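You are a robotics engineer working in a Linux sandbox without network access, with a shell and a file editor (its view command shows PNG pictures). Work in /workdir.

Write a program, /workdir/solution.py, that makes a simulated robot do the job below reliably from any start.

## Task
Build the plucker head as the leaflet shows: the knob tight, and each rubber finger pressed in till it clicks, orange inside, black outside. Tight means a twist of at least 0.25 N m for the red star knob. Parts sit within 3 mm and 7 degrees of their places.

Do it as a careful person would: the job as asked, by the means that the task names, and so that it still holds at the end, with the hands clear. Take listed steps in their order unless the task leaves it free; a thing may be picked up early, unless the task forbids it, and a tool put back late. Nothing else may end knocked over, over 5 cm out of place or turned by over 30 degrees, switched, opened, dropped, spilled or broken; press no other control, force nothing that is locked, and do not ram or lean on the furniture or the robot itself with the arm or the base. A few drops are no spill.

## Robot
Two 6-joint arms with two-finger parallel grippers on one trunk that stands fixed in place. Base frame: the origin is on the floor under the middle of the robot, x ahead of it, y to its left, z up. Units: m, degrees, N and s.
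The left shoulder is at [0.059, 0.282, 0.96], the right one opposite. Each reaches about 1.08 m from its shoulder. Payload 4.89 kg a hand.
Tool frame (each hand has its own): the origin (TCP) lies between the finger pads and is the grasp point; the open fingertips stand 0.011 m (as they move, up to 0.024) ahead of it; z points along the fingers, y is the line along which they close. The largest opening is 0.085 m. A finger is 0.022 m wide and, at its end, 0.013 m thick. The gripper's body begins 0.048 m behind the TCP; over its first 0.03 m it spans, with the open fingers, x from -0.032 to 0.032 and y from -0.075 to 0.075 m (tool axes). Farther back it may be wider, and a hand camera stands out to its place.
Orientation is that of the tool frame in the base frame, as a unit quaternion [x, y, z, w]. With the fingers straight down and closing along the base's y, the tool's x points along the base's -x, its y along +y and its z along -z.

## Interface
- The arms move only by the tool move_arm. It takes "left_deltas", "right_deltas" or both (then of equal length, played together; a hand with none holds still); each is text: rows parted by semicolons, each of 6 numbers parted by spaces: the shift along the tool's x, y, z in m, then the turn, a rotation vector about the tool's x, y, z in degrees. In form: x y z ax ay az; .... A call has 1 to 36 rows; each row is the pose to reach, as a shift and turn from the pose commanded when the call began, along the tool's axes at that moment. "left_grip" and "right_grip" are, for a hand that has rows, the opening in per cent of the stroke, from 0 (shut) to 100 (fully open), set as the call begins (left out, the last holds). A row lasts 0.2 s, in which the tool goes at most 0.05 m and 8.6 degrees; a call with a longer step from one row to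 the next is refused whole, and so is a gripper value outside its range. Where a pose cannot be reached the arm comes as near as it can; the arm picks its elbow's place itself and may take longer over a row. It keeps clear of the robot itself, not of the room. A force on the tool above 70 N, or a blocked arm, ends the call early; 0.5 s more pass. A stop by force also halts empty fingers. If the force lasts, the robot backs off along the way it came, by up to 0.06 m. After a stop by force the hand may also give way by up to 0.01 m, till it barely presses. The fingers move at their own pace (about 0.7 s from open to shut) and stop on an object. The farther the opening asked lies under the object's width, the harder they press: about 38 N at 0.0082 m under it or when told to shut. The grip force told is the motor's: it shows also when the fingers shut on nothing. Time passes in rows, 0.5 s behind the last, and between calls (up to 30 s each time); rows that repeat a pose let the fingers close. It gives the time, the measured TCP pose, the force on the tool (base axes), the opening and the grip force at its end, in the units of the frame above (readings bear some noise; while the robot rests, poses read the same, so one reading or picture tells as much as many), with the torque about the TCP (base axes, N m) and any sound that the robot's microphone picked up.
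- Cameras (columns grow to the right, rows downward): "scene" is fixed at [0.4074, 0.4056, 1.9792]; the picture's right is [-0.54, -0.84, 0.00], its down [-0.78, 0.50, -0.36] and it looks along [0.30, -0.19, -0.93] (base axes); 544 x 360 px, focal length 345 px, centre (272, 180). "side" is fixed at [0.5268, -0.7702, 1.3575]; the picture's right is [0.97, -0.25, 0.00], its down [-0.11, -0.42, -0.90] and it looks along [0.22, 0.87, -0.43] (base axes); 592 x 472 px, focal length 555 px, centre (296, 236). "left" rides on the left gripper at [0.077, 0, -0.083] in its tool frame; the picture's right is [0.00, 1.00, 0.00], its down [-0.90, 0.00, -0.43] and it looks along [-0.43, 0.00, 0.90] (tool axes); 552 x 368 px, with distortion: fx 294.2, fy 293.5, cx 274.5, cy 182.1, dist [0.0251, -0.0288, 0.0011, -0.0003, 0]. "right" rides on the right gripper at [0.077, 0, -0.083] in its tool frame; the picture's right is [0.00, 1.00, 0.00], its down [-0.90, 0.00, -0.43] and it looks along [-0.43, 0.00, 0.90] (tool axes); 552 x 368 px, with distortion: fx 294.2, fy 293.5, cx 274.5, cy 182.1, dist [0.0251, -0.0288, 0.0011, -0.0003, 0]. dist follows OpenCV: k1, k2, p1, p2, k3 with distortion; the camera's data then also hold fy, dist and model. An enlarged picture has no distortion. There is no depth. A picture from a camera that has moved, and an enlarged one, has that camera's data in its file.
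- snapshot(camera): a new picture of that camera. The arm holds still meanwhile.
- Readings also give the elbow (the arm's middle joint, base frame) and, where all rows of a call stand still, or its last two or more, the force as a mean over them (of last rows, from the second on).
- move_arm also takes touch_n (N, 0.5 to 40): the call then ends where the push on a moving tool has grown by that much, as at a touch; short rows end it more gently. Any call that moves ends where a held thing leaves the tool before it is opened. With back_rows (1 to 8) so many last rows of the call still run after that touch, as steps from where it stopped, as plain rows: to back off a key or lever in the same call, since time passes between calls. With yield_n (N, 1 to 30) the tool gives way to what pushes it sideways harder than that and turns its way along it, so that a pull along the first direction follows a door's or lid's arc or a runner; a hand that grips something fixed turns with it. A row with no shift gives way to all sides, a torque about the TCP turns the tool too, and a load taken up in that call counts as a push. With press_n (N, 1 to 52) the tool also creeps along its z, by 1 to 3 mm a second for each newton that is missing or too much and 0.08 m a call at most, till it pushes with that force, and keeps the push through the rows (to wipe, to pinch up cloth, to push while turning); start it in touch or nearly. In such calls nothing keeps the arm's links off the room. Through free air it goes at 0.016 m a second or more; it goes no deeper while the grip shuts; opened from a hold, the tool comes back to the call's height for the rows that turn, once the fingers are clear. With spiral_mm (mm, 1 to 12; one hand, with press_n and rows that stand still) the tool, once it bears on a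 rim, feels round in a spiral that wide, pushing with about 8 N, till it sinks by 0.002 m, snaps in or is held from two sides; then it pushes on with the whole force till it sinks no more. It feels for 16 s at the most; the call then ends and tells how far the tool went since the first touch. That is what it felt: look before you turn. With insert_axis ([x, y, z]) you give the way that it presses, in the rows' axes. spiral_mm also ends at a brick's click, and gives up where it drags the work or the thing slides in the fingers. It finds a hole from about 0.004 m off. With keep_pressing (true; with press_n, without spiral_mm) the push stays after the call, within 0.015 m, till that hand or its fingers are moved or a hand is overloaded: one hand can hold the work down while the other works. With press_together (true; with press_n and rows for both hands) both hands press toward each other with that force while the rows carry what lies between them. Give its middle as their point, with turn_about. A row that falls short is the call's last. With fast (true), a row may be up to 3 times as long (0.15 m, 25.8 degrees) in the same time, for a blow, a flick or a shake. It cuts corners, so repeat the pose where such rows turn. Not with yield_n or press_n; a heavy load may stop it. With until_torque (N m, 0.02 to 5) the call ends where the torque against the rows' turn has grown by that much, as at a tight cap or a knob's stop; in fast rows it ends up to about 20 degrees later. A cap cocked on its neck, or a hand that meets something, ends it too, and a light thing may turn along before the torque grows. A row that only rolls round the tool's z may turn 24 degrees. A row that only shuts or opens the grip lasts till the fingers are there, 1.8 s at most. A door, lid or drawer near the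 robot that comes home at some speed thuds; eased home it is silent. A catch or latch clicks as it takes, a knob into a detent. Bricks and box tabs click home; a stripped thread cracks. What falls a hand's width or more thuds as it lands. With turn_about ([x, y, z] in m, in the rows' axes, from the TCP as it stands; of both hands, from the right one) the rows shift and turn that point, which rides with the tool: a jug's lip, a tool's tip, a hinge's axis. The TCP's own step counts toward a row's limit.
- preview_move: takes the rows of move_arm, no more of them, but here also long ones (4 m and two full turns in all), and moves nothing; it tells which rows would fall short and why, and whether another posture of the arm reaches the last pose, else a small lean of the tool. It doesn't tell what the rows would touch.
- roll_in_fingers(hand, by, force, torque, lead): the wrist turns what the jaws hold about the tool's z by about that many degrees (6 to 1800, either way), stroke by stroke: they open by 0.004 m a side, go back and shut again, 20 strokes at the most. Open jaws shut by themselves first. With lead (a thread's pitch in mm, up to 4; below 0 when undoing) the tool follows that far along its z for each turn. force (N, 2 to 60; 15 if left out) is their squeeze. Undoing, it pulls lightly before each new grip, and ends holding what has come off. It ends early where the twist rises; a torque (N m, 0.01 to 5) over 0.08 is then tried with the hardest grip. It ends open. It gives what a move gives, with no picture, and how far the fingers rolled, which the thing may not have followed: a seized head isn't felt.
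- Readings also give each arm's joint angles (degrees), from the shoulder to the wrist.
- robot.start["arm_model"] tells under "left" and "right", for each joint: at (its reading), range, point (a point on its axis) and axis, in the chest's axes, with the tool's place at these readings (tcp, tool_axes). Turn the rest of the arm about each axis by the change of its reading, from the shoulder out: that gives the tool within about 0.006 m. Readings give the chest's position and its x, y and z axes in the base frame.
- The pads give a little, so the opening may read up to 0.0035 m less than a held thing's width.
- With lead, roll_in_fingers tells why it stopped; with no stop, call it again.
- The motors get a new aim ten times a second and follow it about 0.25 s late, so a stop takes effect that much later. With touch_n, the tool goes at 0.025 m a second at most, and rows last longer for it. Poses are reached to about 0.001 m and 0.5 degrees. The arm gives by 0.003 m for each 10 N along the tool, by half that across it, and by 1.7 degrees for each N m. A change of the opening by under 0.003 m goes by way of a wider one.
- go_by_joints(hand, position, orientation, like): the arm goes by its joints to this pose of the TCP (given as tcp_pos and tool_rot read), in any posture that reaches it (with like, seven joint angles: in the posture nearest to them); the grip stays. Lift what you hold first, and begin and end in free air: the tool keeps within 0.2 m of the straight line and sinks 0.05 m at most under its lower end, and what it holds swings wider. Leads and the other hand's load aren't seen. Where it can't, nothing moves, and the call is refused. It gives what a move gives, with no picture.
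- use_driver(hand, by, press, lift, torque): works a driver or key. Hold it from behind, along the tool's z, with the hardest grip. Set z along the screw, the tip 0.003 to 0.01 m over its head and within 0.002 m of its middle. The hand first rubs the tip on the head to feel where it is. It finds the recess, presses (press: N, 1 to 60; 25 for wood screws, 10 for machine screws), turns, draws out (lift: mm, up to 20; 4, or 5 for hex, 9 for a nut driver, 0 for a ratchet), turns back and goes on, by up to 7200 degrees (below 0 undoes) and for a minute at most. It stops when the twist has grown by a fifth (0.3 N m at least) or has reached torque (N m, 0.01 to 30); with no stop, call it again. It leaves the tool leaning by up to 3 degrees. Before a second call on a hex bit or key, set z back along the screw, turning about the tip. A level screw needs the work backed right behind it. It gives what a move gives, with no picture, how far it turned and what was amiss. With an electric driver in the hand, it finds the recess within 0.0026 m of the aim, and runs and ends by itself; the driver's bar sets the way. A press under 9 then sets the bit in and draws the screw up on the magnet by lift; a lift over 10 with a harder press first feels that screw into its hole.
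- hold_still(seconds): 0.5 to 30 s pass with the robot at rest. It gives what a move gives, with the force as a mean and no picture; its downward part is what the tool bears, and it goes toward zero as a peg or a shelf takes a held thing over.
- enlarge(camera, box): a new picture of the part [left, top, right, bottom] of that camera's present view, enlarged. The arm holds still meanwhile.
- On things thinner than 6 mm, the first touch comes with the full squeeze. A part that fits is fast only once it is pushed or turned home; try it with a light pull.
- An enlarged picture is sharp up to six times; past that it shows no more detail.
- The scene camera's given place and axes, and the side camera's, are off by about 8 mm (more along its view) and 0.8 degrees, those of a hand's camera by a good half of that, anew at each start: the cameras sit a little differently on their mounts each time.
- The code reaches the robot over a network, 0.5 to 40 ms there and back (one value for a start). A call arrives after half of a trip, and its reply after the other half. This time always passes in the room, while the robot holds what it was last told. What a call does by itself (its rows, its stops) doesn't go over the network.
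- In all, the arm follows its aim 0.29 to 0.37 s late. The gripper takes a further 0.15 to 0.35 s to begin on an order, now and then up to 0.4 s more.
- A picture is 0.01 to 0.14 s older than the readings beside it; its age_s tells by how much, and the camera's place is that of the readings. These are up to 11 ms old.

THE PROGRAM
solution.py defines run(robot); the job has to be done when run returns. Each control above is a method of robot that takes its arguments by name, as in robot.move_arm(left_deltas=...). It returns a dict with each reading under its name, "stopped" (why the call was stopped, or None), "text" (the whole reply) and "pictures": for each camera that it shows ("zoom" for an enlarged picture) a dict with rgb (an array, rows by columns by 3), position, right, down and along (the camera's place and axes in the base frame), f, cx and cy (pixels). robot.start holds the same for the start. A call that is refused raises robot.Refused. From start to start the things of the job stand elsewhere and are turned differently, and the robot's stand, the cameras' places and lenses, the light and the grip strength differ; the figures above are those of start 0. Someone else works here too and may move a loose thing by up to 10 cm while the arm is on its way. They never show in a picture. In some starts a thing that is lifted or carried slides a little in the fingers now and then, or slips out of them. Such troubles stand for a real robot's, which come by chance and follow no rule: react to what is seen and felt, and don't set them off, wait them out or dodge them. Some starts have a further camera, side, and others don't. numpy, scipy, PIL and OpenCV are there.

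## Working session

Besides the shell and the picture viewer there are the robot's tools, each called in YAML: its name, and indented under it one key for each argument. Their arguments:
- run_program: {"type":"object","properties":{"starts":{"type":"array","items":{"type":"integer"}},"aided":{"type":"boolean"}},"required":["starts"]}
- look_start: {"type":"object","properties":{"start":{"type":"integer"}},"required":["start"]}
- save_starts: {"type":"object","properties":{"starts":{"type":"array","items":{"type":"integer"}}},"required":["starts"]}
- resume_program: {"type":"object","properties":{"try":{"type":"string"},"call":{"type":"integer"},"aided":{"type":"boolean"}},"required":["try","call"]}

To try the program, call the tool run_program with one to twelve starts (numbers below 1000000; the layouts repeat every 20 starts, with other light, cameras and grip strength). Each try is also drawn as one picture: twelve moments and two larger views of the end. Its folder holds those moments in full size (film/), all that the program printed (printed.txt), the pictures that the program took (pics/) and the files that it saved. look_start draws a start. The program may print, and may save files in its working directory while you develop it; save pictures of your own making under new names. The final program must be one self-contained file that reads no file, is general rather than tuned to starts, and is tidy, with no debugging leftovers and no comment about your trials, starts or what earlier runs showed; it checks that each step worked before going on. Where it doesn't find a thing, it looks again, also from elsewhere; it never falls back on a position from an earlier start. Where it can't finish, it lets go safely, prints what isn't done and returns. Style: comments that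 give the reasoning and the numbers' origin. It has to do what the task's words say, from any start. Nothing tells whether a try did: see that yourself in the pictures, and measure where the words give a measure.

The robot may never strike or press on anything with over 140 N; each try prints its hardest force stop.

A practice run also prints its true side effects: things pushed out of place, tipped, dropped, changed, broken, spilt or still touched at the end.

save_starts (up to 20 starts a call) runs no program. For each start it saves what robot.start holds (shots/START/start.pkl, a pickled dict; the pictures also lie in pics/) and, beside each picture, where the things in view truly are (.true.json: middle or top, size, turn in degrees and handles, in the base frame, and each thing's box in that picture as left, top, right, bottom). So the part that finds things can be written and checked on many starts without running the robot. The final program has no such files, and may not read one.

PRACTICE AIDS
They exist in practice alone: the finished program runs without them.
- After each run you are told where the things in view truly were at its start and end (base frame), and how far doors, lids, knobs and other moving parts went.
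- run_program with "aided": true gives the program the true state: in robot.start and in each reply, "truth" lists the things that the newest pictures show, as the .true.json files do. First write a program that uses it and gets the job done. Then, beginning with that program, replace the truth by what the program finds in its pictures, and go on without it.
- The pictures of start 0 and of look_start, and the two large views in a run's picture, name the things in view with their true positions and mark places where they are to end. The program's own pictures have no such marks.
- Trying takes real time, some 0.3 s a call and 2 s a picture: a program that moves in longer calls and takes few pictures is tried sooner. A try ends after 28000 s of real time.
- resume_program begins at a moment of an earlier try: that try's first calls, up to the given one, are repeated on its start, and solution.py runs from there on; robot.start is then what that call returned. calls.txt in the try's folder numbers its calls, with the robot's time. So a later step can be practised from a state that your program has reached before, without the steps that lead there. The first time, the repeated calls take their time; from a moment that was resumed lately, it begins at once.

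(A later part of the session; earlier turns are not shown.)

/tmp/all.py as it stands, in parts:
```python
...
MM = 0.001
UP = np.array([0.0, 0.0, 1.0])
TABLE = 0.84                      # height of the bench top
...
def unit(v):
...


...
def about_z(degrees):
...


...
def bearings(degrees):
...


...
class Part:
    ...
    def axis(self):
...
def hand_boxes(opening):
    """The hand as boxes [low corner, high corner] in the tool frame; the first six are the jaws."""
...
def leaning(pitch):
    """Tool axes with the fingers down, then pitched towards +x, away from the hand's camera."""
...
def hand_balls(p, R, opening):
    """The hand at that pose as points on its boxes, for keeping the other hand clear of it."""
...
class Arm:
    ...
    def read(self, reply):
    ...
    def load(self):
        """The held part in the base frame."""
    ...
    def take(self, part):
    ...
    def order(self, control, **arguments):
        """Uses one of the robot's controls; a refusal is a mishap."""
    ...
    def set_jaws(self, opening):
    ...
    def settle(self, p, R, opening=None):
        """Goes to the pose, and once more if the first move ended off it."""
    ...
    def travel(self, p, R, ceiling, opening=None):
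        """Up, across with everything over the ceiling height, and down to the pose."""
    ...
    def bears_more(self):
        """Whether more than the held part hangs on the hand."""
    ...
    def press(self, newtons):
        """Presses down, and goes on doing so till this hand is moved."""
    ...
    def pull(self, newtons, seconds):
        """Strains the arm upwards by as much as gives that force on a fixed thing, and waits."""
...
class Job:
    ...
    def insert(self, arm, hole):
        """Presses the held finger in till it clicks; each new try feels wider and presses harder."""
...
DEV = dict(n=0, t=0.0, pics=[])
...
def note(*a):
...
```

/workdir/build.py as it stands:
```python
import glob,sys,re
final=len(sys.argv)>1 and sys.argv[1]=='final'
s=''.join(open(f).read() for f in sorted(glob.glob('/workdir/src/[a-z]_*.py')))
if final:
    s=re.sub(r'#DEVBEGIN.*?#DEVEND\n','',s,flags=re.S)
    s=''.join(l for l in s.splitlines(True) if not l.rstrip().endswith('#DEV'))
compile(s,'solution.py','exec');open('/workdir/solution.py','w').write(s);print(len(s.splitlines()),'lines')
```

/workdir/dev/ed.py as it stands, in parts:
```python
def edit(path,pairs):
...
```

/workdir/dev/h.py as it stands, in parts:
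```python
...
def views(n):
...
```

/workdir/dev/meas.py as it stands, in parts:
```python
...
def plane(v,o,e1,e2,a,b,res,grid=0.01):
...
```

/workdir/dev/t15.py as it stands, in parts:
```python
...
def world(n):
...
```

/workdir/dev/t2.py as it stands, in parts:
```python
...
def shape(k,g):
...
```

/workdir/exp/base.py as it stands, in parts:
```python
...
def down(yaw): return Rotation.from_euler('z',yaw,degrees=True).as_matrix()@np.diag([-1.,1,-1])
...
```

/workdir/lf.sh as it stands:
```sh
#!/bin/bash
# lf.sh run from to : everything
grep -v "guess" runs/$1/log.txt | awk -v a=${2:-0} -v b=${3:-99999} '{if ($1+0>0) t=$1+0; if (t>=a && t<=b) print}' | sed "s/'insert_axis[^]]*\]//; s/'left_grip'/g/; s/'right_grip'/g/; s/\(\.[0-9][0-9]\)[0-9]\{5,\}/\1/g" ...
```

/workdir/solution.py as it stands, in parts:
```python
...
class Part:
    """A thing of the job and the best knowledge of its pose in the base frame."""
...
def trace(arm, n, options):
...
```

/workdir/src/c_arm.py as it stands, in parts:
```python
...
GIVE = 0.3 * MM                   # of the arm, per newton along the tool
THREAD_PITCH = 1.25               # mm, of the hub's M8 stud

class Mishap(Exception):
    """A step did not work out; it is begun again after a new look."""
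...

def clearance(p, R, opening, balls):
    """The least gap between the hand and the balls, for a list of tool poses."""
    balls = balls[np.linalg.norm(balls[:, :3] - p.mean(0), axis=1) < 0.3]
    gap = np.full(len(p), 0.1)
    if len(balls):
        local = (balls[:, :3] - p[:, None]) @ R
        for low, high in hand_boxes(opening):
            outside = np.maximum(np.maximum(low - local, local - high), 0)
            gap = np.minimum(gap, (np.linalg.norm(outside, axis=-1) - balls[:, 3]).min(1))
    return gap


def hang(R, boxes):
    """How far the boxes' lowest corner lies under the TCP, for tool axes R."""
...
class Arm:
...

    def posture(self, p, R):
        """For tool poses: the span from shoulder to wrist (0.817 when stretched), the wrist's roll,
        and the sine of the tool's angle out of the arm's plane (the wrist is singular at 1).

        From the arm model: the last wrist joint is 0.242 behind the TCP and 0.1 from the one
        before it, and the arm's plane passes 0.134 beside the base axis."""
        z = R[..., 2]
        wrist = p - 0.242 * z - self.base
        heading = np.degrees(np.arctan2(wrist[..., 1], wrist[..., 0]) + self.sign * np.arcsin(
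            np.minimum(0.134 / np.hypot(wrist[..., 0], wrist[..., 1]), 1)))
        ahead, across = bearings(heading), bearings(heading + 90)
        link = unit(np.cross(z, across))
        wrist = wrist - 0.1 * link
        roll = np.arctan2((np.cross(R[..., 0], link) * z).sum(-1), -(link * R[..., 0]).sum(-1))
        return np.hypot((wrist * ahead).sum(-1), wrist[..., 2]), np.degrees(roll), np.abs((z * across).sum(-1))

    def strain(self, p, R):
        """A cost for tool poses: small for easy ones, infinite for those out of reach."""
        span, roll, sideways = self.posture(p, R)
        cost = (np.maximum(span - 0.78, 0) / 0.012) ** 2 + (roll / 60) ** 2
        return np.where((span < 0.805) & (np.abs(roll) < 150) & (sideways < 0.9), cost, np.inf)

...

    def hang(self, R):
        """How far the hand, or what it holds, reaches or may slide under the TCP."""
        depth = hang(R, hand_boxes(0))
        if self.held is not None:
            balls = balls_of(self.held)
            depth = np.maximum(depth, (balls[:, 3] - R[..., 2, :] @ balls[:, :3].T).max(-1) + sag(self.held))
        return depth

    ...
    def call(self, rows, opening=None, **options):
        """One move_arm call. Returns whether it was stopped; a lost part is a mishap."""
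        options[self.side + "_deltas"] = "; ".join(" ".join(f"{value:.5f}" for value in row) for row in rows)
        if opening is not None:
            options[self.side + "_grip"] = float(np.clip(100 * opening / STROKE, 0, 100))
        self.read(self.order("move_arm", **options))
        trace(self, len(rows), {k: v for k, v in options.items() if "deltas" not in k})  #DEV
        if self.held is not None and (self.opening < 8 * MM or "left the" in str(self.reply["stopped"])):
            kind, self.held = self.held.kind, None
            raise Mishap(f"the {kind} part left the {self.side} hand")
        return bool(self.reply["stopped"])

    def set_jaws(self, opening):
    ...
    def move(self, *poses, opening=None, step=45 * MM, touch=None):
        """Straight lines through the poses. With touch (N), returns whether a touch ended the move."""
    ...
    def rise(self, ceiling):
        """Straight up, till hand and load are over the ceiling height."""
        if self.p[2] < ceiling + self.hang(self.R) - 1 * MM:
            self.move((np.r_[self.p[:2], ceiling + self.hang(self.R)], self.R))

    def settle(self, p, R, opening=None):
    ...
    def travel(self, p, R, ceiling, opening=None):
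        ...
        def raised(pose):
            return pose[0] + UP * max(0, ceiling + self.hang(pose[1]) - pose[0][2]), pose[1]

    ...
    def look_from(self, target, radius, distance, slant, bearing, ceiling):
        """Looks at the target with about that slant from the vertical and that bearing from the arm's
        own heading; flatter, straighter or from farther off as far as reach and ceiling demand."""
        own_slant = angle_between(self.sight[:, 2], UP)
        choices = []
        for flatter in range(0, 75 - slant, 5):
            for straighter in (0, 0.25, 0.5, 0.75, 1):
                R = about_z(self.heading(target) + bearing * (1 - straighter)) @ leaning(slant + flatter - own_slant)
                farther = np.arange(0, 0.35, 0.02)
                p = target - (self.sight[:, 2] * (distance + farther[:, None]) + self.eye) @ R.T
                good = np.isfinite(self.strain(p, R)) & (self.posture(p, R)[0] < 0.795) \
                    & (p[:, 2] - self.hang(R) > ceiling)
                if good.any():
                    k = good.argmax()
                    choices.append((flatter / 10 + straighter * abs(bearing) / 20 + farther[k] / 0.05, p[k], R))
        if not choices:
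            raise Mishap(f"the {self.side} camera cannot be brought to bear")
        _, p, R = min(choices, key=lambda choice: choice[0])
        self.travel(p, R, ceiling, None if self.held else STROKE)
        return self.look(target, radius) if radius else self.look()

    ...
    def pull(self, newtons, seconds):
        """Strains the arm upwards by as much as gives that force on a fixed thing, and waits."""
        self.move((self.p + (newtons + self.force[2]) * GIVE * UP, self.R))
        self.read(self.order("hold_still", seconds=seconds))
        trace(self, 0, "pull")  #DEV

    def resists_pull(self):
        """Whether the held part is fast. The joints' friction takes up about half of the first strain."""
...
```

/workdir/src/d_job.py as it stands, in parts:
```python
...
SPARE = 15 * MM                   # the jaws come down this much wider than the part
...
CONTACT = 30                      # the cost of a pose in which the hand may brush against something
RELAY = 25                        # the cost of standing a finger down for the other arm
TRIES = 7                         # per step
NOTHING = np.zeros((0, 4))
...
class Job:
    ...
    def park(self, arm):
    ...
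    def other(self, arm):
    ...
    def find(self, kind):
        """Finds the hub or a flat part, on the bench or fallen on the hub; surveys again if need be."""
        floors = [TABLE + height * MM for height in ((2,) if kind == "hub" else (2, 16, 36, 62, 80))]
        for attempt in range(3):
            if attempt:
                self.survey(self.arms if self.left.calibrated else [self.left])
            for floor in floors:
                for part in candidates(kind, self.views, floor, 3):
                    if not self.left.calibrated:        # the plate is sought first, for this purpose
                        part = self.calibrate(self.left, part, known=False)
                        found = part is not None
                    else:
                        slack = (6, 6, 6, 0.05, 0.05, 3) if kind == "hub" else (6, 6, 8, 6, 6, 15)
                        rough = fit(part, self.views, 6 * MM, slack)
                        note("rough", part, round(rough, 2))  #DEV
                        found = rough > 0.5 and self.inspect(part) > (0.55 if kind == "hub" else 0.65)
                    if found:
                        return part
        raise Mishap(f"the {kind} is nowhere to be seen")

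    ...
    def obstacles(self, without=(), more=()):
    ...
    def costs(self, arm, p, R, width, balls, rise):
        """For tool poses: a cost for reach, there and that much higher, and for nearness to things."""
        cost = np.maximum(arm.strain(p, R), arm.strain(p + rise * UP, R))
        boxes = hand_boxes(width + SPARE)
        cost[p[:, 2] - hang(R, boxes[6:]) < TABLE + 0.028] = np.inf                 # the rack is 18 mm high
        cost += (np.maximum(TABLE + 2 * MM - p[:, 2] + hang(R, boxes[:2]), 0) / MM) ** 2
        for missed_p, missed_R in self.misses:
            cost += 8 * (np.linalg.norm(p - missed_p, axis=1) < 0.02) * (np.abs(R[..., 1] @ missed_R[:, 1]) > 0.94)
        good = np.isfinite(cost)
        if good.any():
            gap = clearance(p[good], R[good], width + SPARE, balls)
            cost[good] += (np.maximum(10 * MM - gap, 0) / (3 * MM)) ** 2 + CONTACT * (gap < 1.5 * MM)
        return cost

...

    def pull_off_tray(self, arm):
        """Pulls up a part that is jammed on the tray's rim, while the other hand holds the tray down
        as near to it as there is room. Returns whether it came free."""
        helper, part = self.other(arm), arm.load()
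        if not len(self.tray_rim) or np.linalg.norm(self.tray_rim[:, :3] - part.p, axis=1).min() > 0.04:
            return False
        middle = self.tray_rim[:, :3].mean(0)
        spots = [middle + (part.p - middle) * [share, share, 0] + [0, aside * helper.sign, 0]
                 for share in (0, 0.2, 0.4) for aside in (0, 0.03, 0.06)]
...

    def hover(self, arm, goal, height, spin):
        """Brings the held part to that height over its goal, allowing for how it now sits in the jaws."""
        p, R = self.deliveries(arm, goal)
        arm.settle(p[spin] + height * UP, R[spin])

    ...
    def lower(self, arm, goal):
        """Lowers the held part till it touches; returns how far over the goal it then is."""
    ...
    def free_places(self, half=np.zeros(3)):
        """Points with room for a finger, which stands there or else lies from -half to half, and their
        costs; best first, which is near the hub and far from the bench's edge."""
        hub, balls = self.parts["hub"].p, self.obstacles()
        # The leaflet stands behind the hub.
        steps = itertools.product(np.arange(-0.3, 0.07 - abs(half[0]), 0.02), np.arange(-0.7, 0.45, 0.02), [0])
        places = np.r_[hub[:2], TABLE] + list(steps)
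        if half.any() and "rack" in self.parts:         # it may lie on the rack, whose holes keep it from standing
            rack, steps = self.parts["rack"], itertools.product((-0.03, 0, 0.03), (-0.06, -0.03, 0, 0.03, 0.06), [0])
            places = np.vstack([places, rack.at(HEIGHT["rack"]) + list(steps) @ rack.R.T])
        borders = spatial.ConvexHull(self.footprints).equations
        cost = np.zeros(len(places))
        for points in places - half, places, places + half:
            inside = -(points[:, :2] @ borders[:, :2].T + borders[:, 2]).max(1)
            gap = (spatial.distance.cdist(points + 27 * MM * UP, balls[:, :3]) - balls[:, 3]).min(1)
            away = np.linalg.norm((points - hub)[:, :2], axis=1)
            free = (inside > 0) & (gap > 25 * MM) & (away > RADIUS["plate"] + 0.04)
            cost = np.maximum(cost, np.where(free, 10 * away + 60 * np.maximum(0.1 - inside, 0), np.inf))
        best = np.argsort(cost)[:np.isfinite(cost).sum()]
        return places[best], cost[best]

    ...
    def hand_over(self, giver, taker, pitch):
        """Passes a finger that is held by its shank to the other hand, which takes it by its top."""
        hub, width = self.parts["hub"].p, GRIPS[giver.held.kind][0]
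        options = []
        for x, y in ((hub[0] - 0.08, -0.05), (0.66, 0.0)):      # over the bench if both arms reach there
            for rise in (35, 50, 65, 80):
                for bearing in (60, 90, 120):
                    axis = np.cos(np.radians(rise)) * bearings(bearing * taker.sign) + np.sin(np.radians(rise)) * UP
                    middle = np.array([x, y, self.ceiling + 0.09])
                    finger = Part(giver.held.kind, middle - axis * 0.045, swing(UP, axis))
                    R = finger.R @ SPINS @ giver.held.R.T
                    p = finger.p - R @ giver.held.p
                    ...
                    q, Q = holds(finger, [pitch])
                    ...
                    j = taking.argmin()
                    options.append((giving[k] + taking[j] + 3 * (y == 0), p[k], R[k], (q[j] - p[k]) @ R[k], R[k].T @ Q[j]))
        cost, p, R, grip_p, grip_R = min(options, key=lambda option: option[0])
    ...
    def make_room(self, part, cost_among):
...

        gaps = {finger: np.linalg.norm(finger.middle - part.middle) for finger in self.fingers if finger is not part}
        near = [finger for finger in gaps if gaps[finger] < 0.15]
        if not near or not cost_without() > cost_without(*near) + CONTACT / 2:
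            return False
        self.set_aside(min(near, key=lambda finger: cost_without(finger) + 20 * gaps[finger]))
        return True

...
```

```bash
cd /workdir && ./lf.sh 035_start17 90 106 200 | grep -v "^ *\(orange\|black\)"; ./lf.sh 035_start17 649 770 200 | grep -v "^ *\(orange\|black\)\|99.99"
```

```text
  90.2    . l n=4 {g: 99.99} p=[835.6 198.3 998.6] F=[-0.3  0.1  1.2] T=[-0.01, 0.0, -0.02] o=85.4  
  92.4    . l n=7 {g: 99.99} p=[ 883.6  224.4 1015.6] F=[-0.8 -0.3 -0.9] T=[0.0, -0.03, 0.0] o=85.4  
  92.4 [0.82]
  92.4 inspect ring [905.  211.9 875.7] tilt 0.7 yaw -30.0 0.82
  94.8    . l n=7 {g: 67.05} p=[929.3 468.8 987.4] F=[ 0.9 -1.1  0.3] T=[0.02, 0.04, -0.01] o=57.3  
  96.1    . l n=3  p=[930.4 470.5 913.7] F=[-0.6  0.8  0.1] T=[-0.01, 0.01, 0.02] o=57.3  
  96.1 last look left plate [933.  470.  843.4] tilt 0.1 yaw 18.3 0.96 [-0.08  0.47 -0.44] cost 3.10
  97.3    . l n=2  p=[931.  469.7 913.7] F=[-0.8  0.2  0.3] T=[-0.03, 0.0, 0.0] o=57.3  
  99.4    . l n=5 {'touch_n': 6} p=[931.5 468.8 882.2] F=[0.2 0.4 0. ] T=[0.02, 0.01, 0.01] o=57.3  
 100.9    . l n=1 {g: 0.0} p=[930.8 468.5 882.5] F=[0.4 0.4 1.1] T=[0.32, 0.18, -0.06] o=41.5  
 102.2    . l n=3  p=[931.3 469.1 886.7] F=[-0.4  0.  -3.6] T=[0.04, 0.0, 0.01] o=41.5  
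 102.2 lifted [-0.37  0.   -3.58]
 104.1    . l n=4  p=[ 931.   467.6 1014.2] F=[-0.3 -0.2  0.4] T=[-0.02, -0.01, -0.03] o=0.1 stopped in row 4 (left hand): the held thing left the tool; the commanded pose is now the measured one ['st
 104.1 MISHAP the plate part left the left hand
 105.4    . l n=1 {g: 14.23} p=[ 931.   467.5 1014.2] F=[ 0.1 -0.2 -0.1] T=[-0.02, 0.0, 0.01] o=11.9  
 649.5    . r n=4  p=[ 764.2   91.5 1025.8] F=[ 0.6 -1.5 -0.2] T=[-0.04, 0.0, 0.01] o=29.5  
 649.5 pairs [(0, 0, 3.5, 3.5)]
 649.5 CHOICE orange [ 928.9 -274.   855. ] tilt 94.3 yaw -50.8 -> orange [860.6 197.2 890.3] tilt 0.0 yaw 0.0 left 7.50 None
 653.1    . r n=12 {g: 43.52} p=[ 945.9 -293.6 1027.4] F=[ 0.3 -0.7 -0.5] T=[-0.01, 0.02, 0.02] o=36.5  
 654.6    . r n=4  p=[ 946.4 -294.8  917.9] F=[1.  0.4 0.9] T=[-0.01, 0.02, 0.04] o=36.5  
 654.6 last look right orange [ 929.6 -273.   855. ] tilt 94.2 yaw -51.2 0.92 [0.41 0.83 0.06] cost 3.10
 655.8    . r n=2  p=[ 946.4 -294.7  917.9] F=[-0.5  0.   0.3] T=[-0.01, 0.0, 0.04] o=36.5  
 658.7    . r n=8 {'touch_n': 6} p=[ 945.6 -294.3  867.9] F=[-0.7 -0.2  0.4] T=[-0.03, -0.01, -0.04] o=36.5  
 660.2    . r n=1 {g: 0.0} p=[ 945.6 -294.3  868. ] F=[ 0.1  0.  -0.1] T=[-0.04, -0.04, 0.01] o=22.1  
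 661.7    . r n=4  p=[ 945.6 -294.   884.8] F=[ 0.2 -0.2 -0.8] T=[0.02, 0.0, -0.02] o=22.1  
 661.7 lifted [ 0.21 -0.17 -0.84]
 663.4    . r n=5  p=[ 946.2 -293.4 1049.3] F=[ 0.3  0.3 -1.2] T=[-0.02, 0.01, 0.01] o=22.1  
 663.4 in hand orange as is 0.69 opening 22.10
 663.4      taken 0.00 0.82 [0.08 0.77 0.09] [-0.01  0.12 -0.13]
 663.4 handover cost 0.90 [ 0.81 -0.07  1.09] [ 0.76  0.65 -0.05] [-0.    0.82  0.57]
 668.1    . r n=18  p=[ 811.8  -69.7 1085.1] F=[ 0.  -0.3  0.3] T=[0.01, 0.02, 0.03] o=22.1  
 668.1 in hand orange as is 0.76 opening 22.10
 672.4    . l n=17 {g: 40.0} p=[ 824.2   38.8 1148.1] F=[0.  1.  0.5] T=[-0.03, 0.03, -0.01] o=34.1  
 673.5    . l n=2  p=[ 824.2   21.3 1138.5] F=[ 0.   0.5 -0.4] T=[-0.01, 0.01, 0.01] o=34.1  
 676.0    . l n=6 {'touch_n': 6} p=[ 823.9  -10.7 1116.6] F=[-0.3 -0.2 -0.1] T=[-0.03, 0.0, -0.01] o=34.1  
 677.5    . l n=1 {g: 0.0} p=[ 823.9  -10.6 1116.5] F=[0.  0.2 0.2] T=[0.04, 0.07, 0.18] o=17.9  
 679.0    . r n=1 {g: 49.41} p=[ 811.8  -69.9 1085.3] F=[-0.3  0.2  0.1] T=[0.0, -0.01, 0.0] o=42.5  
 680.3    . r n=3  p=[ 750.8 -121.3 1090.1] F=[0.3 0.2 0.2] T=[0.04, 0.0, -0.01] o=42.5  
 684.2    . r n=16  p=[ 450.4 -550.2 1149.7] F=[-0.3 -0.2  0.9] T=[0.0, -0.01, 0.02] o=42.5  
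 684.2 in hand orange as is 0.68 opening 17.90
 684.2      taken 0.00 0.83 [ 2.77 -2.48  0.62] [-0.01 -6.98 -0.01]
 684.2 delivery left orange [860.6 197.2 890.3] tilt 0.0 yaw 0.0 cost inf spin 0
 684.2 MISHAP the left arm cannot reach the place of the orange part
 684.2 delivery left orange [845.1 372.1 840. ] tilt 0.0 yaw 0.0 cost 0.30 spin 25
 689.5    . l n=11  p=[ 852.2  372.5 1114.6] F=[ 0.7  0.2 -0.8] T=[0.0, -0.02, -0.02] o=17.9  
 689.5 in hand orange as is 0.83 opening 17.90
 690.7    . l n=2  p=[ 851.9  372.8 1089.1] F=[0.8 1.  0. ] T=[0.02, 0.02, 0.01] o=17.9  
 692.1    . l n=4  p=[852.9 372.6 959.8] F=[ 0.6 -0.2  0.2] T=[-0.02, 0.01, -0.01] o=17.8  
 693.2    . l n=2  p=[851.9 372.2 958.7] F=[ 0.1 -0.4 -0.5] T=[0.0, -0.01, 0.0] o=17.8  
 695.2    . l n=8 {'touch_n': 3} p=[851.6 372.4 939.6] F=[ 0.4 -0.2  1.1] T=[-0.01, 0.03, 0.0] o=17.8 stopped in row 7 (left hand): the force on the tool changed by as much as was asked; the commanded
 696.5    . l n=1 {g: 35.05} p=[851.6 372.4 939.6] F=[-0.2  0.1  0. ] T=[0.0, 0.01, 0.0] o=30.5  
 697.8    . l n=3  p=[ 852.2  371.9 1024.3] F=[ 0.  -0.2  1.1] T=[-0.02, 0.01, 0.0] o=30.5  
 699.0    . r n=1 {g: 64.11} p=[ 450.6 -550.7 1149.3] F=[-0.2 -0.   0.1] T=[0.03, -0.02, -0.05] o=54.4  
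 715.6    . l n=16  p=[ 451.4  550.5 1152.1] F=[-0.2  0.6 -0.2] T=[0.0, -0.01, 0.05] o=85.1  
 728.0 tray [894.17 470.17   0.  ] [269.74 291.23] 1.36
 728.0 rack rack [ 862.4 -121.7  839.1] tilt 0.2 yaw -0.2 0.88
 728.0 fingers 
 728.0 pairs [(0, 0, 0.3, 0.3)]
 728.0 CHOICE orange [842.8 369.9 844. ] tilt 0.9 yaw 0.0 -> orange [860.6 197.2 890.3] tilt 0.0 yaw 0.0 left 7.50 None
 752.5    . r n=15  p=[ 453.3 -550.1 1150.2] F=[-0.3  0.8  1.4] T=[0.0, -0.01, -0.02] o=85.1  
 756.5    . l n=12 {g: 40.0} p=[ 840.5  371.  1025.9] F=[ 0.7 -0.8  0.3] T=[-0.02, 0.01, 0.0] o=33.7  
 758.6    . l n=3  p=[840.7 369.8 977.9] F=[0.7 0.4 0.8] T=[0.01, -0.05, 0.0] o=33.7  
 758.6 last look left orange [841.5 371.3 845.3] tilt 0.6 yaw 0.0 0.90 [-1.02  1.26  1.36] cost 0.10
 759.8    . l n=2  p=[839.6 371.4 977.7] F=[1.  0.  0.2] T=[-0.03, 0.02, 0.02] o=33.7  
 762.3    . l n=7 {'touch_n': 6} p=[839.5 371.4 937. ] F=[-0.9  1.4  0. ] T=[-0.02, -0.01, 0.0] o=33.7  
 763.6    . l n=1 {g: 0.0} p=[839.5 371.4 937. ] F=[-0.2 -0.1  0.2] T=[0.03, -0.01, 0.0] o=18.0  
 765.1    . l n=4  p=[839.4 371.3 955.1] F=[ 0.   0.1 -0.2] T=[0.0, 0.01, 0.0] o=18.0  
 765.1 lifted [ 0.02  0.08 -0.17]
 766.8    . l n=5  p=[ 839.1  370.5 1112.9] F=[-0.9 -0.3  0.3] T=[0.02, 0.01, -0.01] o=18.0  
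 766.8 in hand orange as is 0.62 opening 18.00
 766.8      taken 0.00 0.82 [-0.25 -0.32 -0.07] [ 0.28 -1.15 -0.23]
 766.8 delivery left orange [860.6 197.2 890.3] tilt 0.0 yaw 0.0 cost 1.30 spin 22
 769.1    . l n=6  p=[ 860.6  196.1 1113.2] F=[-0.1 -0.7 -0.4] T=[0.01, 0.01, 0.01] o=18.0  
 769.1 in hand orange as is 0.78 opening 18.00
```

```bash
cd /workdir && cp -r src src_v4 && cat dev/ed.py && grep -n "hang(" src/*.py | grep -v "def hang" | grep "\.hang(" && python3 - <<'E'
import sys; sys.path.insert(0,'dev')
from ed import edit
edit('src/c_arm.py',[
('''THREAD_PITCH = 1.25 ''','''LINK = 55 * MM                    # radius that encloses the wrist's links and the forearm
THREAD_PITCH = 1.25 '''),
(('''    def posture(self, p, R):''','''    def strain(self, p, R):'''),
'''    def wrist(self, p, R):
        """For tool poses: the middle wrist joint, the direction of the link from there to the last
        one, and the level directions along and across the arm's plane.

        From the arm model: the last wrist joint is 0.242 behind the TCP and 0.1 from the middle
        one, and the arm's plane passes 0.134 beside the base axis."""
        last = p - 0.242 * R[..., 2]
        x, y, _ = (last - self.base).T
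        heading = np.degrees(np.arctan2(y, x) + self.sign * np.arcsin(np.minimum(0.134 / np.hypot(x, y), 1)))
        link = unit(np.cross(R[..., 2], bearings(heading + 90)))
        return last - 0.1 * link, link, bearings(heading), bearings(heading + 90)

    def posture(self, p, R):
        """For tool poses: the span from shoulder to wrist (0.817 when stretched), the wrist's roll,
        and the sine of the tool's angle out of the arm's plane (the wrist is singular at 1)."""
        joint, link, ahead, across = self.wrist(p, R)
        span = np.hypot(((joint - self.base) * ahead).sum(-1), joint[..., 2] - self.base[2])
        roll = np.arctan2((np.cross(R[..., 0], link) * R[..., 2]).sum(-1), -(link * R[..., 0]).sum(-1))
        return span, np.degrees(roll), np.abs((R[..., 2] * across).sum(-1))

    def links(self, p, R):
        """For tool poses: points on the wrist and on the forearm, which ends 0.127 beside it.
        They come low when the hand leans away from the robot."""
        joint, link, ahead, across = self.wrist(p, R)
        end = joint + 0.127 * self.sign * across
        return np.stack([joint + 0.05 * link, joint, (joint + end) / 2, end, end - 0.06 * ahead], -2)

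'''),
('''    def hang(self, R):
        """How far the hand, or what it holds, reaches or may slide under the TCP."""
        depth = hang(R, hand_boxes(0))
''','''    def hang(self, p, R):
        """How far hand or wrist, or what the hand holds, reaches or may slide under the TCP."""
        depth = np.maximum(hang(R, hand_boxes(0)), p[..., 2] - self.links(p, R)[..., 2].min(-1) + LINK)
'''),
('''        if self.p[2] < ceiling + self.hang(self.R) - 1 * MM:
            self.move((np.r_[self.p[:2], ceiling + self.hang(self.R)], self.R))
''','''        height = ceiling + self.hang(self.p, self.R)
        if self.p[2] < height - 1 * MM:
            self.move((np.r_[self.p[:2], height], self.R))
'''),
('ceiling + self.hang(pose[1]) - pose[0][2]','ceiling + self.hang(*pose) - pose[0][2]'),
('(p[:, 2] - self.hang(R) > ceiling)','(p[:, 2] - self.hang(p, R) > ceiling)'),
])
E
sed -n '/def wrist/,/def heading/p' src/c_arm.py
```

```text
def edit(path,pairs):
    s=open(path).read()
    for a,b in pairs:
        if isinstance(a,tuple):
            i=s.index(a[0]);j=s.index(a[1],i);s=s[:i]+b+s[j:]
        else:
            assert s.count(a)==1,(s.count(a),a);s=s.replace(a,b)
    open(path,'w').write(s)
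src/c_arm.py:194:        if self.p[2] < ceiling + self.hang(self.R) - 1 * MM:
src/c_arm.py:195:            self.move((np.r_[self.p[:2], ceiling + self.hang(self.R)], self.R))
src/c_arm.py:215:            return pose[0] + UP * max(0, ceiling + self.hang(pose[1]) - pose[0][2]), pose[1]
src/c_arm.py:249:                    & (p[:, 2] - self.hang(R) > ceiling)
src/d_job.py:373:        above = np.r_[p[:2], self.ceiling + helper.hang(R)]
src/d_job.py:575:                    giving = giver.strain(p, R) + 99 * (p[:, 2] - giver.hang(R) < self.ceiling)
    def wrist(self, p, R):
        """For tool poses: the middle wrist joint, the direction of the link from there to the last
        one, and the level directions along and across the arm's plane.

        From the arm model: the last wrist joint is 0.242 behind the TCP and 0.1 from the middle
        one, and the arm's plane passes 0.134 beside the base axis."""
        last = p - 0.242 * R[..., 2]
        x, y, _ = (last - self.base).T
        heading = np.degrees(np.arctan2(y, x) + self.sign * np.arcsin(np.minimum(0.134 / np.hypot(x, y), 1)))
        link = unit(np.cross(R[..., 2], bearings(heading + 90)))
        return last - 0.1 * link, link, bearings(heading), bearings(heading + 90)

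    def posture(self, p, R):
        """For tool poses: the span from shoulder to wrist (0.817 when stretched), the wrist's roll,
        and the sine of the tool's angle out of the arm's plane (the wrist is singular at 1)."""
        joint, link, ahead, across = self.wrist(p, R)
        span = np.hypot(((joint - self.base) * ahead).sum(-1), joint[..., 2] - self.base[2])
        roll = np.arctan2((np.cross(R[..., 0], link) * R[..., 2]).sum(-1), -(link * R[..., 0]).sum(-1))
        return span, np.degrees(roll), np.abs((R[..., 2] * across).sum(-1))

    def links(self, p, R):
        """For tool poses: points on the wrist and on the forearm, which ends 0.127 beside it.
        They come low when the hand leans away from the robot."""
        joint, link, ahead, across = self.wrist(p, R)
        end = joint + 0.127 * self.sign * across
        return np.stack([joint + 0.05 * link, joint, (joint + end) / 2, end, end - 0.06 * ahead], -2)

    def strain(self, p, R):
        """A cost for tool poses: small for easy ones, infinite for those out of reach."""
        span, roll, sideways = self.posture(p, R)
        cost = (np.maximum(span - 0.78, 0) / 0.012) ** 2 + (roll / 60) ** 2
        return np.where((span < 0.805) & (np.abs(roll) < 150) & (sideways < 0.9), cost, np.inf)

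    def heading(self, p):
```

```bash
cd /workdir && python3 - <<'E'
import sys; sys.path.insert(0,'dev')
from ed import edit
edit('src/c_arm.py',[('''        x, y, _ = (last - self.base).T
''','''        x, y = last[..., 0] - self.base[0], last[..., 1] - self.base[1]
''')])
edit('src/d_job.py',[
('''            gap = clearance(p[good], R[good], width + SPARE, balls)
''','''            gap = np.minimum(clearance(p[good], R[good], width + SPARE, balls),
                             gaps(arm.links(p[good], R[good]), balls).min(1) - LINK)
'''),
('''            gap = (spatial.distance.cdist(points + 27 * MM * UP, balls[:, :3]) - balls[:, 3]).min(1)
''','''            gap = gaps(points + 27 * MM * UP, balls)
'''),
('''free = (inside > 0) & (gap > 25 * MM)''','''free = (inside > 0) & (gap > 25 * MM)'''),
('''        gaps = {finger: np.linalg.norm(finger.middle - part.middle) for finger in self.fingers if finger is not part}
        near = [finger for finger in gaps if gaps[finger] < 0.15]
''','''        away = {finger: np.linalg.norm(finger.middle - part.middle) for finger in self.fingers if finger is not part}
        near = [finger for finger in away if away[finger] < 0.15]
'''),
('20 * gaps[finger]','20 * away[finger]'),
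('found = rough > 0.5 and','found = rough > 0.5 - 0.1 * attempt and'),
('''        for x, y in ((hub[0] - 0.08, -0.05), (0.66, 0.0)):      # over the bench if both arms reach there
            for rise in (35, 50, 65, 80):
''','''        for x, y in ((hub[0] - 0.08, -0.05), (0.66, 0.0)):      # over the bench if both arms reach there
            for rise, height in itertools.product((35, 50, 65, 80), (0.09, 0.16)):
'''),
('middle = np.array([x, y, self.ceiling + 0.09])','middle = np.array([x, y, self.ceiling + height])'),
('giver.hang(R) < self.ceiling','giver.hang(p, R) < self.ceiling'),
('options.append((giving[k] + taking[j] + 3 * (y == 0), p[k]','options.append((giving[k] + taking[j] + 3 * (y == 0) + 20 * (height - 0.09), p[k]'),
])
edit('src/c_arm.py',[('''def clearance(p, R, opening, balls):''','''def gaps(points, balls):
    """The gap from each point to the nearest of the balls."""
    distances = spatial.distance.cdist(points.reshape(-1, 3), balls[:, :3]) - balls[:, 3]
    return distances.min(1, initial=1).reshape(points.shape[:-1])


def clearance(p, R, opening, balls):''')])
E
grep -n "gaps\|gap " src/d_job.py; sed -n 1,40p dev/t16.py; ./lg.sh 035_start19 385 386 | head -24
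```

```text
256:            gap = np.minimum(clearance(p[good], R[good], width + SPARE, balls),
257:                             gaps(arm.links(p[good], R[good]), balls).min(1) - LINK)
258:            cost[good] += (np.maximum(10 * MM - gap, 0) / (3 * MM)) ** 2 + CONTACT * (gap < 1.5 * MM)
438:            gap = gaps(points + 27 * MM * UP, balls)
440:            free = (inside > 0) & (gap > 25 * MM) & (away > RADIUS["plate"] + 0.04)
from t15 import *
def one(n):
    job=world(n);s='%2d '%n
    job.mounted+=['knob']
    for arm in job.arms:
        f=Part('black',[.72,-.02,.854],swing(UP,unit(np.array([.6,.8,-.07]))));p,R,c=side_holds(f)
        top=np.array([np.dot(q+r[:,2]*.014-f.p,f.axis) for q,r in zip(p,R)])>.06
        c=c+np.where(top,0,np.inf)+arm.strain(p,R);k=c.argmin();arm.p,arm.R=p[k],R[k];arm.take(f);arm.taken_at=p[k],R[k]
        t=time.time();q,Q=job.open_place(arm);laid=Part('black',q+Q@arm.held.p+.003*UP,Q@arm.held.R)
        s+='| %s %s yaw %.0f fetch %.1f %.0fs '%(arm.side,np.round(laid.middle*1e3),np.degrees(np.arctan2(laid.axis[1],laid.axis[0])),job.fetch_costs(laid,job.obstacles()).min(),time.time()-t)
    return s
if __name__=='__main__':
    import multiprocessing as mp
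    with mp.Pool(2) as P:
        for s in P.imap(one,[1,5,6,10,16,17,18,19]): print(s,flush=True)
 385.5 [0.9 0.9 0.9 0.9]
 385.5 inspect knob [634.5 195.1 842.8] tilt 15.3 yaw 14.9 0.91
 385.5 tray [793.75 323.75   0.  ] [267.5 287.5] -0.00
 385.5 rack rack [ 761.3 -269.2  840. ] tilt 0.1 yaw -0.3 0.86
 385.5 fingers 
      black [748.6 159.2 839.2] tilt 0.3 yaw -0.0 0.95 
      orange [ 642.  -157.3  841.2] tilt 1.0 yaw 0.0 0.92 
      orange [633.6 -34.2 840.9] tilt 0.4 yaw 0.0 0.90 
      black [670.7 -89.  839.7] tilt 0.2 yaw 0.0 0.86 
      black [ 751.5 -118.2  839.2] tilt 0.3 yaw 0.0 0.77 
      black [602.4 361.3 902.9] tilt 114.9 yaw 76.2 0.46
```

```bash
cd /workdir && cat dev/t15.py && python3 - <<'E'
import sys; sys.path.insert(0,'dev')
from ed import edit
edit('src/d_job.py',[
(('''    def pull_off_tray(self, arm):''','''    def hover(self, arm, goal'''),
'''    def tray_hold(self, arm):
        """A tool pose for the other hand, with its shut jaws on the tray as near to the arm's hand as
        there is room; None if there is none."""
        helper, middle = self.other(arm), self.tray_rim[:, :3].mean(0)
        spots = [middle + (arm.p - middle) * [share, share, 0] + [0, aside * helper.sign, 0]
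                 for share in (0, 0.25, 0.5, 0.75) for aside in (0, 0.03, 0.06, 0.09)]
        axes = [about_z(helper.heading(middle) + bearing) @ leaning(pitch) @ about_z(roll)
                for bearing in (-30, 0, 30, 60) for pitch in (10, 20, 30) for roll in range(0, 360, 45)]
        spots, R = (np.array(column) for column in zip(*itertools.product(spots, axes)))
        p = spots + (hang(R, hand_boxes(0)[:2]) + 3 * MM)[:, None] * UP
        # The arm sinks as it presses, so things count as 15 mm higher than they are.
        links = np.c_[arm.links(arm.p, arm.R), np.full(5, LINK)]
        balls = np.vstack([self.obstacles() + [0, 0, 15 * MM, 0], links,
                           hand_balls(arm.p, arm.R, arm.opening) + [0, 0, 0, 25 * MM]])
        cost = self.costs(helper, p, R, -SPARE, balls, self.ceiling - TABLE)
        best = (cost + 100 * np.linalg.norm(spots - arm.p, axis=1)).argmin()
        note("hold tray", cost[best], spots[best] * 1e3, R[best][:, 2], R[best][:, 0])  #DEV
        return (p[best], R[best]) if cost[best] < CONTACT else None

    def pull_off_tray(self, arm):
        """Pulls up a part that is jammed on the tray's rim, while the other hand holds the tray down.
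        Returns whether it came free."""
        helper, part, (grasp_p, grasp_R) = self.other(arm), arm.load(), arm.taken_at
        hold = gaps(part.p, self.tray_rim) < 0.04 and self.tray_hold(arm)
        if not hold:
            return False
        p, R = hold
        # It comes in level along its own heading, which keeps it off the other hand's wrist.
        above = np.r_[p[:2], self.ceiling + helper.hang(p, R)]
        aside = above + 0.12 * unit((helper.base - p) * [1, 1, 0])
        helper.travel(aside, R, self.ceiling, 0)
        helper.move((above, R), (p + 0.02 * UP, R))
        helper.move((p - 6 * MM * UP, R), step=4 * MM, touch=4)
        helper.press(35)
        try:
            # It creeps out under a steady pull; a hard one strips the pads off. They creep too, so
            # they take it anew now and then, by its whole height.
            for count in range(60):
                if count % 8 == 0 and arm.bears_more():
                    arm.set_jaws(arm.opening + 8 * MM)
                    arm.settle(grasp_p - 3 * MM * UP, grasp_R)
                    arm.set_jaws(0)
                    arm.take(part)
                    arm.pull(PULL, 1)
                arm.pull(PULL, 15 if arm.bears_more() else 1)
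                if arm.p[2] > grasp_p[2] + 12 * MM:
                    break
            if not arm.bears_more():
                return True
            arm.settle(grasp_p, grasp_R)
            return False
        finally:
            helper.read(helper.order("hold_still", seconds=0.5))
            helper.move((above, R), (aside, R))
            self.park(helper)

'''),
('''TRIES = 7 ''','''PULL = 12                         # N; well within what the pads hold on a flat part
TRIES = 7 '''),
])
E
python3 build.py
```

```text
from t14 import *
def world(n):
    job,hub=mkjob('',n);job.parts,job.fingers,job.tray_rim,job.footprints=pickle.load(open('/tmp/world%02d.pkl'%n,'rb'));return job
def one(n):
    job=world(n);s='%2d hub %s n=%d '%(n,np.round(job.parts['hub'].p[:2]*1e3),len(job.free_places()[0]))
    class Stop(Exception): pass
    for arm,nxt in ((job.left,job.left),(job.right,job.right),(job.right,job.left)):
        f=Part('black',[.7,0,.84]);p,R=holds(f,[15]);arm.p,arm.R=p[0],R[0];arm.take(f)
        got=[]
        def carry(a,spot):
            got.append(spot);raise Stop
        job.carry=carry;t=time.time()
        try: job.stand(arm,nxt)
        except Stop: sp=got[0];s+='| %s>%s %s %.0f/%.0f %.0fs '%(arm.side[0],nxt.side[0],np.round(sp.p[:2]*1e3),job.delivery_costs(arm,sp).min(),job.top_costs(nxt,sp,job.obstacles())[2].min(),time.time()-t)
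        except Mishap as m: s+='| %s>%s NONE '%(arm.side[0],nxt.side[0])

    return s
if __name__=='__main__':
    import multiprocessing as mp
    with mp.Pool(2) as P:
        for s in P.imap(one,[int(f[-6:-4]) for f in sorted(glob.glob('/tmp/world*.pkl'))]): print(s,flush=True)
1628 lines
```

```bash
cd /workdir && python3 - <<'E'
import sys; sys.path.insert(0,'dev')
from ed import edit
edit('src/d_job.py',[
('''            helper.read(helper.order("hold_still", seconds=0.5))
            helper.move((above, R), (aside, R))
''','''            helper.settle(above, R)
            helper.move((aside, R))
'''),
('TRIES = 7  ','TRIES = 8  '),
])
edit('src/c_arm.py',[
('''        if self.held is not None and (self.opening < 8 * MM or "left the" in str(self.reply["stopped"])):
            kind, self.held = self.held.kind, None
            raise Mishap(f"the {kind} part left the {self.side} hand")
        return bool(self.reply["stopped"])
''','''        self.check_load()
        return bool(self.reply["stopped"])

    def check_load(self):
        if self.held is not None and (self.opening < 8 * MM or "left the" in str(self.reply["stopped"])):
            kind, self.held = self.held.kind, None
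            raise Mishap(f"the {kind} part left the {self.side} hand")
'''),
('''        trace(self, 0, "pull")  #DEV
''','''        trace(self, 0, "pull")  #DEV
        self.check_load()
'''),
('''"""One move_arm call. Returns whether it was stopped; a lost part is a mishap."""''','''"""One move_arm call. Returns whether it was stopped."""'''),
])
E
python3 build.py; sed -n 1,30p dev/t14.py; ls /tmp/world*.pkl | wc -l
cat > dev/t17.py <<'E'
from t15 import *
import solution as S
S.note=lambda *a: print(*a)
job=world(19)
pics=pickle.load(open('/workdir/runs/035_start19/views.pkl','rb'))
side,pic,p,R,op,err,held,t=[q for q in pics if abs(q[-1]-153.1)<.1][0]
job.parts['plate']=Part('plate',[.7479,.021,.8887]);job.mounted=['hub','ring','plate'];job.parts.pop('ring');job.parts.pop('washer')
job.fingers=[f for f in job.fingers if np.linalg.norm(f.p[:2]-[.8576,.0137])>.02]+[Part('black',[.7486,.1592,.84])]
arm=job.left;arm.p,arm.R,arm.opening=np.array([.648,.3421,.8702]),R,.036
print(R)
t=time.time();h=job.tray_hold(arm);print(h,time.time()-t);print(job.right.links(*h)*1e3, job.right.posture(*h))
E
cd dev && python3 t17.py
```

```text
1632 lines
from t12 import *
import time,os,types
from t7 import layout
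def mkjob(run,n):
    import pickle
    st=pickle.load(open('/workdir/shots/%d/start.pkl'%(n%20),'rb'))
    job=Job(types.SimpleNamespace(start=st));L=layout(n%20)
    T=[t for t in L if 'hub' in t['name']][0];hub=Part('hub',np.r_[T['centre'][:2],.84],about_z(T['yaw']))
    job.parts=dict(hub=hub,plate=Part('plate',hub.at(.0485),hub.R));job.mounted=['hub','ring','plate','washer']
    return job,hub
def one(run):
    n=int(run.split('start')[1]);W,W0=survey(run);job,hub=mkjob(run,n);s=run
    for views in (W0,W):
        t=time.time();job.views=views;job.parts.pop('rack',None)
        c=candidates('rack',views,TABLE,2);sh=[round(fit(r,views,6*MM,(6,6,2,.05,.05,3)),2) for r in c]
        s+=' | %s %s'%([(np.round(r.p[:2]*1e3).tolist(),round(yaw(r))) for r in c[:1]],sh)
    job.find_tray_rim();job.find_rack();job.find_loose_fingers()
    things=[job.parts[k] for k in ('hub','rack') if k in job.parts]
    feet=[f.p[None] for f in job.fingers if f.share>.75 and f.tilt<UPRIGHT]
    job.footprints=np.vstack([p[:,:2] for p in [job.tray_rim,*map(balls_of,things),*feet]])
    pickle.dump((job.parts,job.fingers,job.tray_rim,job.footprints),open('/tmp/world%02d.pkl'%(n%20),'wb'))
    return s
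if __name__=='__main__':
    import multiprocessing as mp
    runs={}
    for d in sorted(glob.glob('/workdir/runs/0[1-9]*')):
        r=os.path.basename(d)
        if os.path.exists(d+'/views.pkl') and 'calibrate right' in open(d+'/log.txt').read() and int(r[:3])>=12:
            try: survey(r);runs[int(r.split('start')[1])%20]=r
            except Exception as e: pass
14Traceback (most recent call last):
  File "/workdir/dev/t17.py", line 7, in <module>
    job.parts['plate']=Part('plate',[.7479,.021,.8887]);job.mounted=['hub','ring','plate'];job.parts.pop('ring');job.parts.pop('washer')
                                                                                           ~~~~~~~~~~~~~^^^^^^^^
KeyError: 'ring'
```

```bash
cd /workdir/dev && sed -i "s/;job.parts.pop('ring');job.parts.pop('washer')/;job.parts['knob']=Part('knob',[.6345,.1951,.8428])/" t17.py && python3 t17.py
```

```text
[[-0.5  -0.86  0.03]
 [-0.86  0.5   0.02]
 [-0.03 -0.01 -1.  ]]
None 0.26589465141296387Traceback (most recent call last):
  File "/workdir/dev/t17.py", line 11, in <module>
    t=time.time();h=job.tray_hold(arm);print(h,time.time()-t);print(job.right.links(*h)*1e3, job.right.posture(*h))
                                                                    ~~~~~~~~~~~~~~~^^^^
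TypeError: h.Arm.links() argument after * must be an iterable, not NoneType
```

```bash
cd /workdir/dev && cat >> t17.py <<'E'
E
sed -i '$d' t17.py; cat >> t17.py <<'E'
self=job
helper, middle = self.other(arm), self.tray_rim[:, :3].mean(0)
print(middle)
spots = [middle + (arm.p - middle) * [share, share, 0] + [0, aside * helper.sign, 0]
         for share in (0, 0.25, 0.5, 0.75) for aside in (0, 0.03, 0.06, 0.09)]
par=[(b,pi,r) for b in (-30,-15, 0,15, 30, 60) for pi in (10, 20, 30,40) for r in range(0, 360, 30)]
axes = [about_z(helper.heading(middle) + bearing) @ leaning(pitch) @ about_z(roll) for bearing,pitch,roll in par]
idx=list(itertools.product(range(len(spots)),range(len(par))))
spots, R = (np.array(column) for column in zip(*itertools.product(spots, axes)))
p = spots + (hang(R, hand_boxes(0)[:2]) + 3 * MM)[:, None] * UP
links = np.c_[arm.links(arm.p, arm.R), np.full(5, LINK)]
hb=hand_balls(arm.p, arm.R, arm.opening)
for nof in (0,1):
  if nof: job.fingers=job.fingers[:-1]
  ob=self.obstacles()
  st=np.maximum(helper.strain(p,R),helper.strain(p+.12*UP,R))
  g=[clearance(p,R,0,b) for b in (ob,links,hb)]+[gaps(helper.links(p,R),b).min(1)-LINK for b in (ob,links,hb)]
  g=np.array(g).T
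  m=np.where(np.isfinite(st),g.min(1),-1)
  for k in np.argsort(-m)[:12]: print(np.round(spots[k]*1e3),par[idx[k][1]],round(st[k],1),np.round(g[k]*1e3))
  print()
E
python3 t17.py
```

```text
[[-0.5  -0.86  0.03]
 [-0.86  0.5   0.02]
 [-0.03 -0.01 -1.  ]]
[0.79 0.33 0.84]
[685. 248. 844.] (30, 20, 330) 1.3 [16. 60. 16. 85. 87. 73.]
[721. 244. 844.] (15, 20, 330) 1.2 [16. 51. 14. 79. 86. 65.]
[721. 244. 844.] (0, 30, 150) 5.6 [15. 50. 14. 50. 97. 87.]
[685. 248. 844.] (60, 30, 0) 1.5 [ 12. 100.  24.  78. 134. 100.]
[721. 244. 844.] (30, 20, 180) 7.1 [12. 61. 16. 82. 99. 70.]
[721. 244. 844.] (15, 30, 330) 0.8 [ 12.  78.  29.  51. 117.  96.]
[795. 296. 844.] (15, 40, 300) 5.8 [ 19. 100.  18.  11. 119.  69.]
[795. 296. 844.] (15, 40, 60) 4.4 [ 18.  84.  18.  11. 119.  69.]
[795. 296. 844.] (15, 40, 240) 9.6 [ 18.  84.  17.  11. 119.  69.]
[721. 244. 844.] (15, 30, 150) 4.4 [ 11.  78.  17.  51. 117.  96.]
[685. 248. 844.] (60, 20, 0) 5.5 [13. 69. 11. 97. 97. 65.]
[758. 270. 844.] (15, 30, 150) 5.5 [ 13.  66.  10.  48. 101.  64.]

[795. 236. 844.] (0, 30, 150) 6.3 [ 32.  83.  29.  46. 118.  78.]
[758. 240. 844.] (30, 30, 180) 5.5 [ 29. 100.  31.  57. 147. 107.]
[795. 236. 844.] (15, 30, 150) 6.4 [ 28. 100.  46.  55. 143. 100.]
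[758. 240. 844.] (15, 30, 150) 4.3 [ 31.  92.  25.  49. 127.  93.]
[795. 236. 844.] (0, 30, 60) 1.6 [ 24.  83.  31.  46. 117.  78.]
[795. 236. 844.] (0, 30, 240) 5.8 [ 24.  83.  31.  46. 117.  78.]
[758. 240. 844.] (30, 30, 150) 3.5 [ 23. 100.  24.  60. 146. 107.]
[795. 266. 844.] (30, 40, 150) 6.2 [ 28. 100.  40.  22. 170. 119.]
[795. 236. 844.] (15, 30, 30) 2.1 [ 21. 100.  32.  55. 143. 100.]
[758. 240. 844.] (30, 30, 120) 2.0 [ 21. 100.  25.  60. 146. 107.]
[758. 240. 844.] (30, 30, 300) 3.1 [ 21. 100.  43.  60. 146. 107.]
[795. 236. 844.] (15, 30, 60) 2.5 [ 21. 100.  52.  55. 143. 100.]
```

```bash
cd /workdir && python3 - <<'E'
import sys; sys.path.insert(0,'dev')
from ed import edit
edit('src/d_job.py',[
('''                for bearing in (-30, 0, 30, 60) for pitch in (10, 20, 30) for roll in range(0, 360, 45)]
''','''                for bearing in (0, 15, 30, 60) for pitch in (20, 30) for roll in range(0, 360, 30)]
'''),
(('''        # The arm sinks as it presses, so''','''        cost = self.costs(helper, p, R, -SPARE'''),
'''        hand = np.vstack([hand_balls(arm.p, arm.R, arm.opening), np.c_[arm.links(arm.p, arm.R), np.full(5, LINK)]])
        # It sinks as it presses, so things count as higher; it comes down past the other hand, so that counts as lower.
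        balls = np.vstack([self.obstacles() + [0, 0, 8 * MM, 0]]
                          + [hand + [0, 0, -lower, 8 * MM] for lower in (0, 0.04, 0.08, 0.12)])
'''),
])
E
python3 build.py; cd dev; sed -i '/^self=job/,$d' t17.py; echo "h=job.tray_hold(arm);print(job.right.links(*h)*1e3, job.right.posture(*h));job.fingers.pop();h=job.tray_hold(arm)" >> t17.py; python3 t17.py
```

```text
1632 lines
[[-0.5  -0.86  0.03]
 [-0.86  0.5   0.02]
 [-0.03 -0.01 -1.  ]]
[[ 674.61  106.04 1075.56]
 [ 632.27   80.57 1067.89]
 [ 665.     26.15 1067.89]
 [ 697.73  -28.26 1067.89]
 [ 646.31  -59.19 1067.89]] (np.float64(0.7561282614083862), np.float64(-72.14196273990584), np.float64(0.48160456587104283))
```

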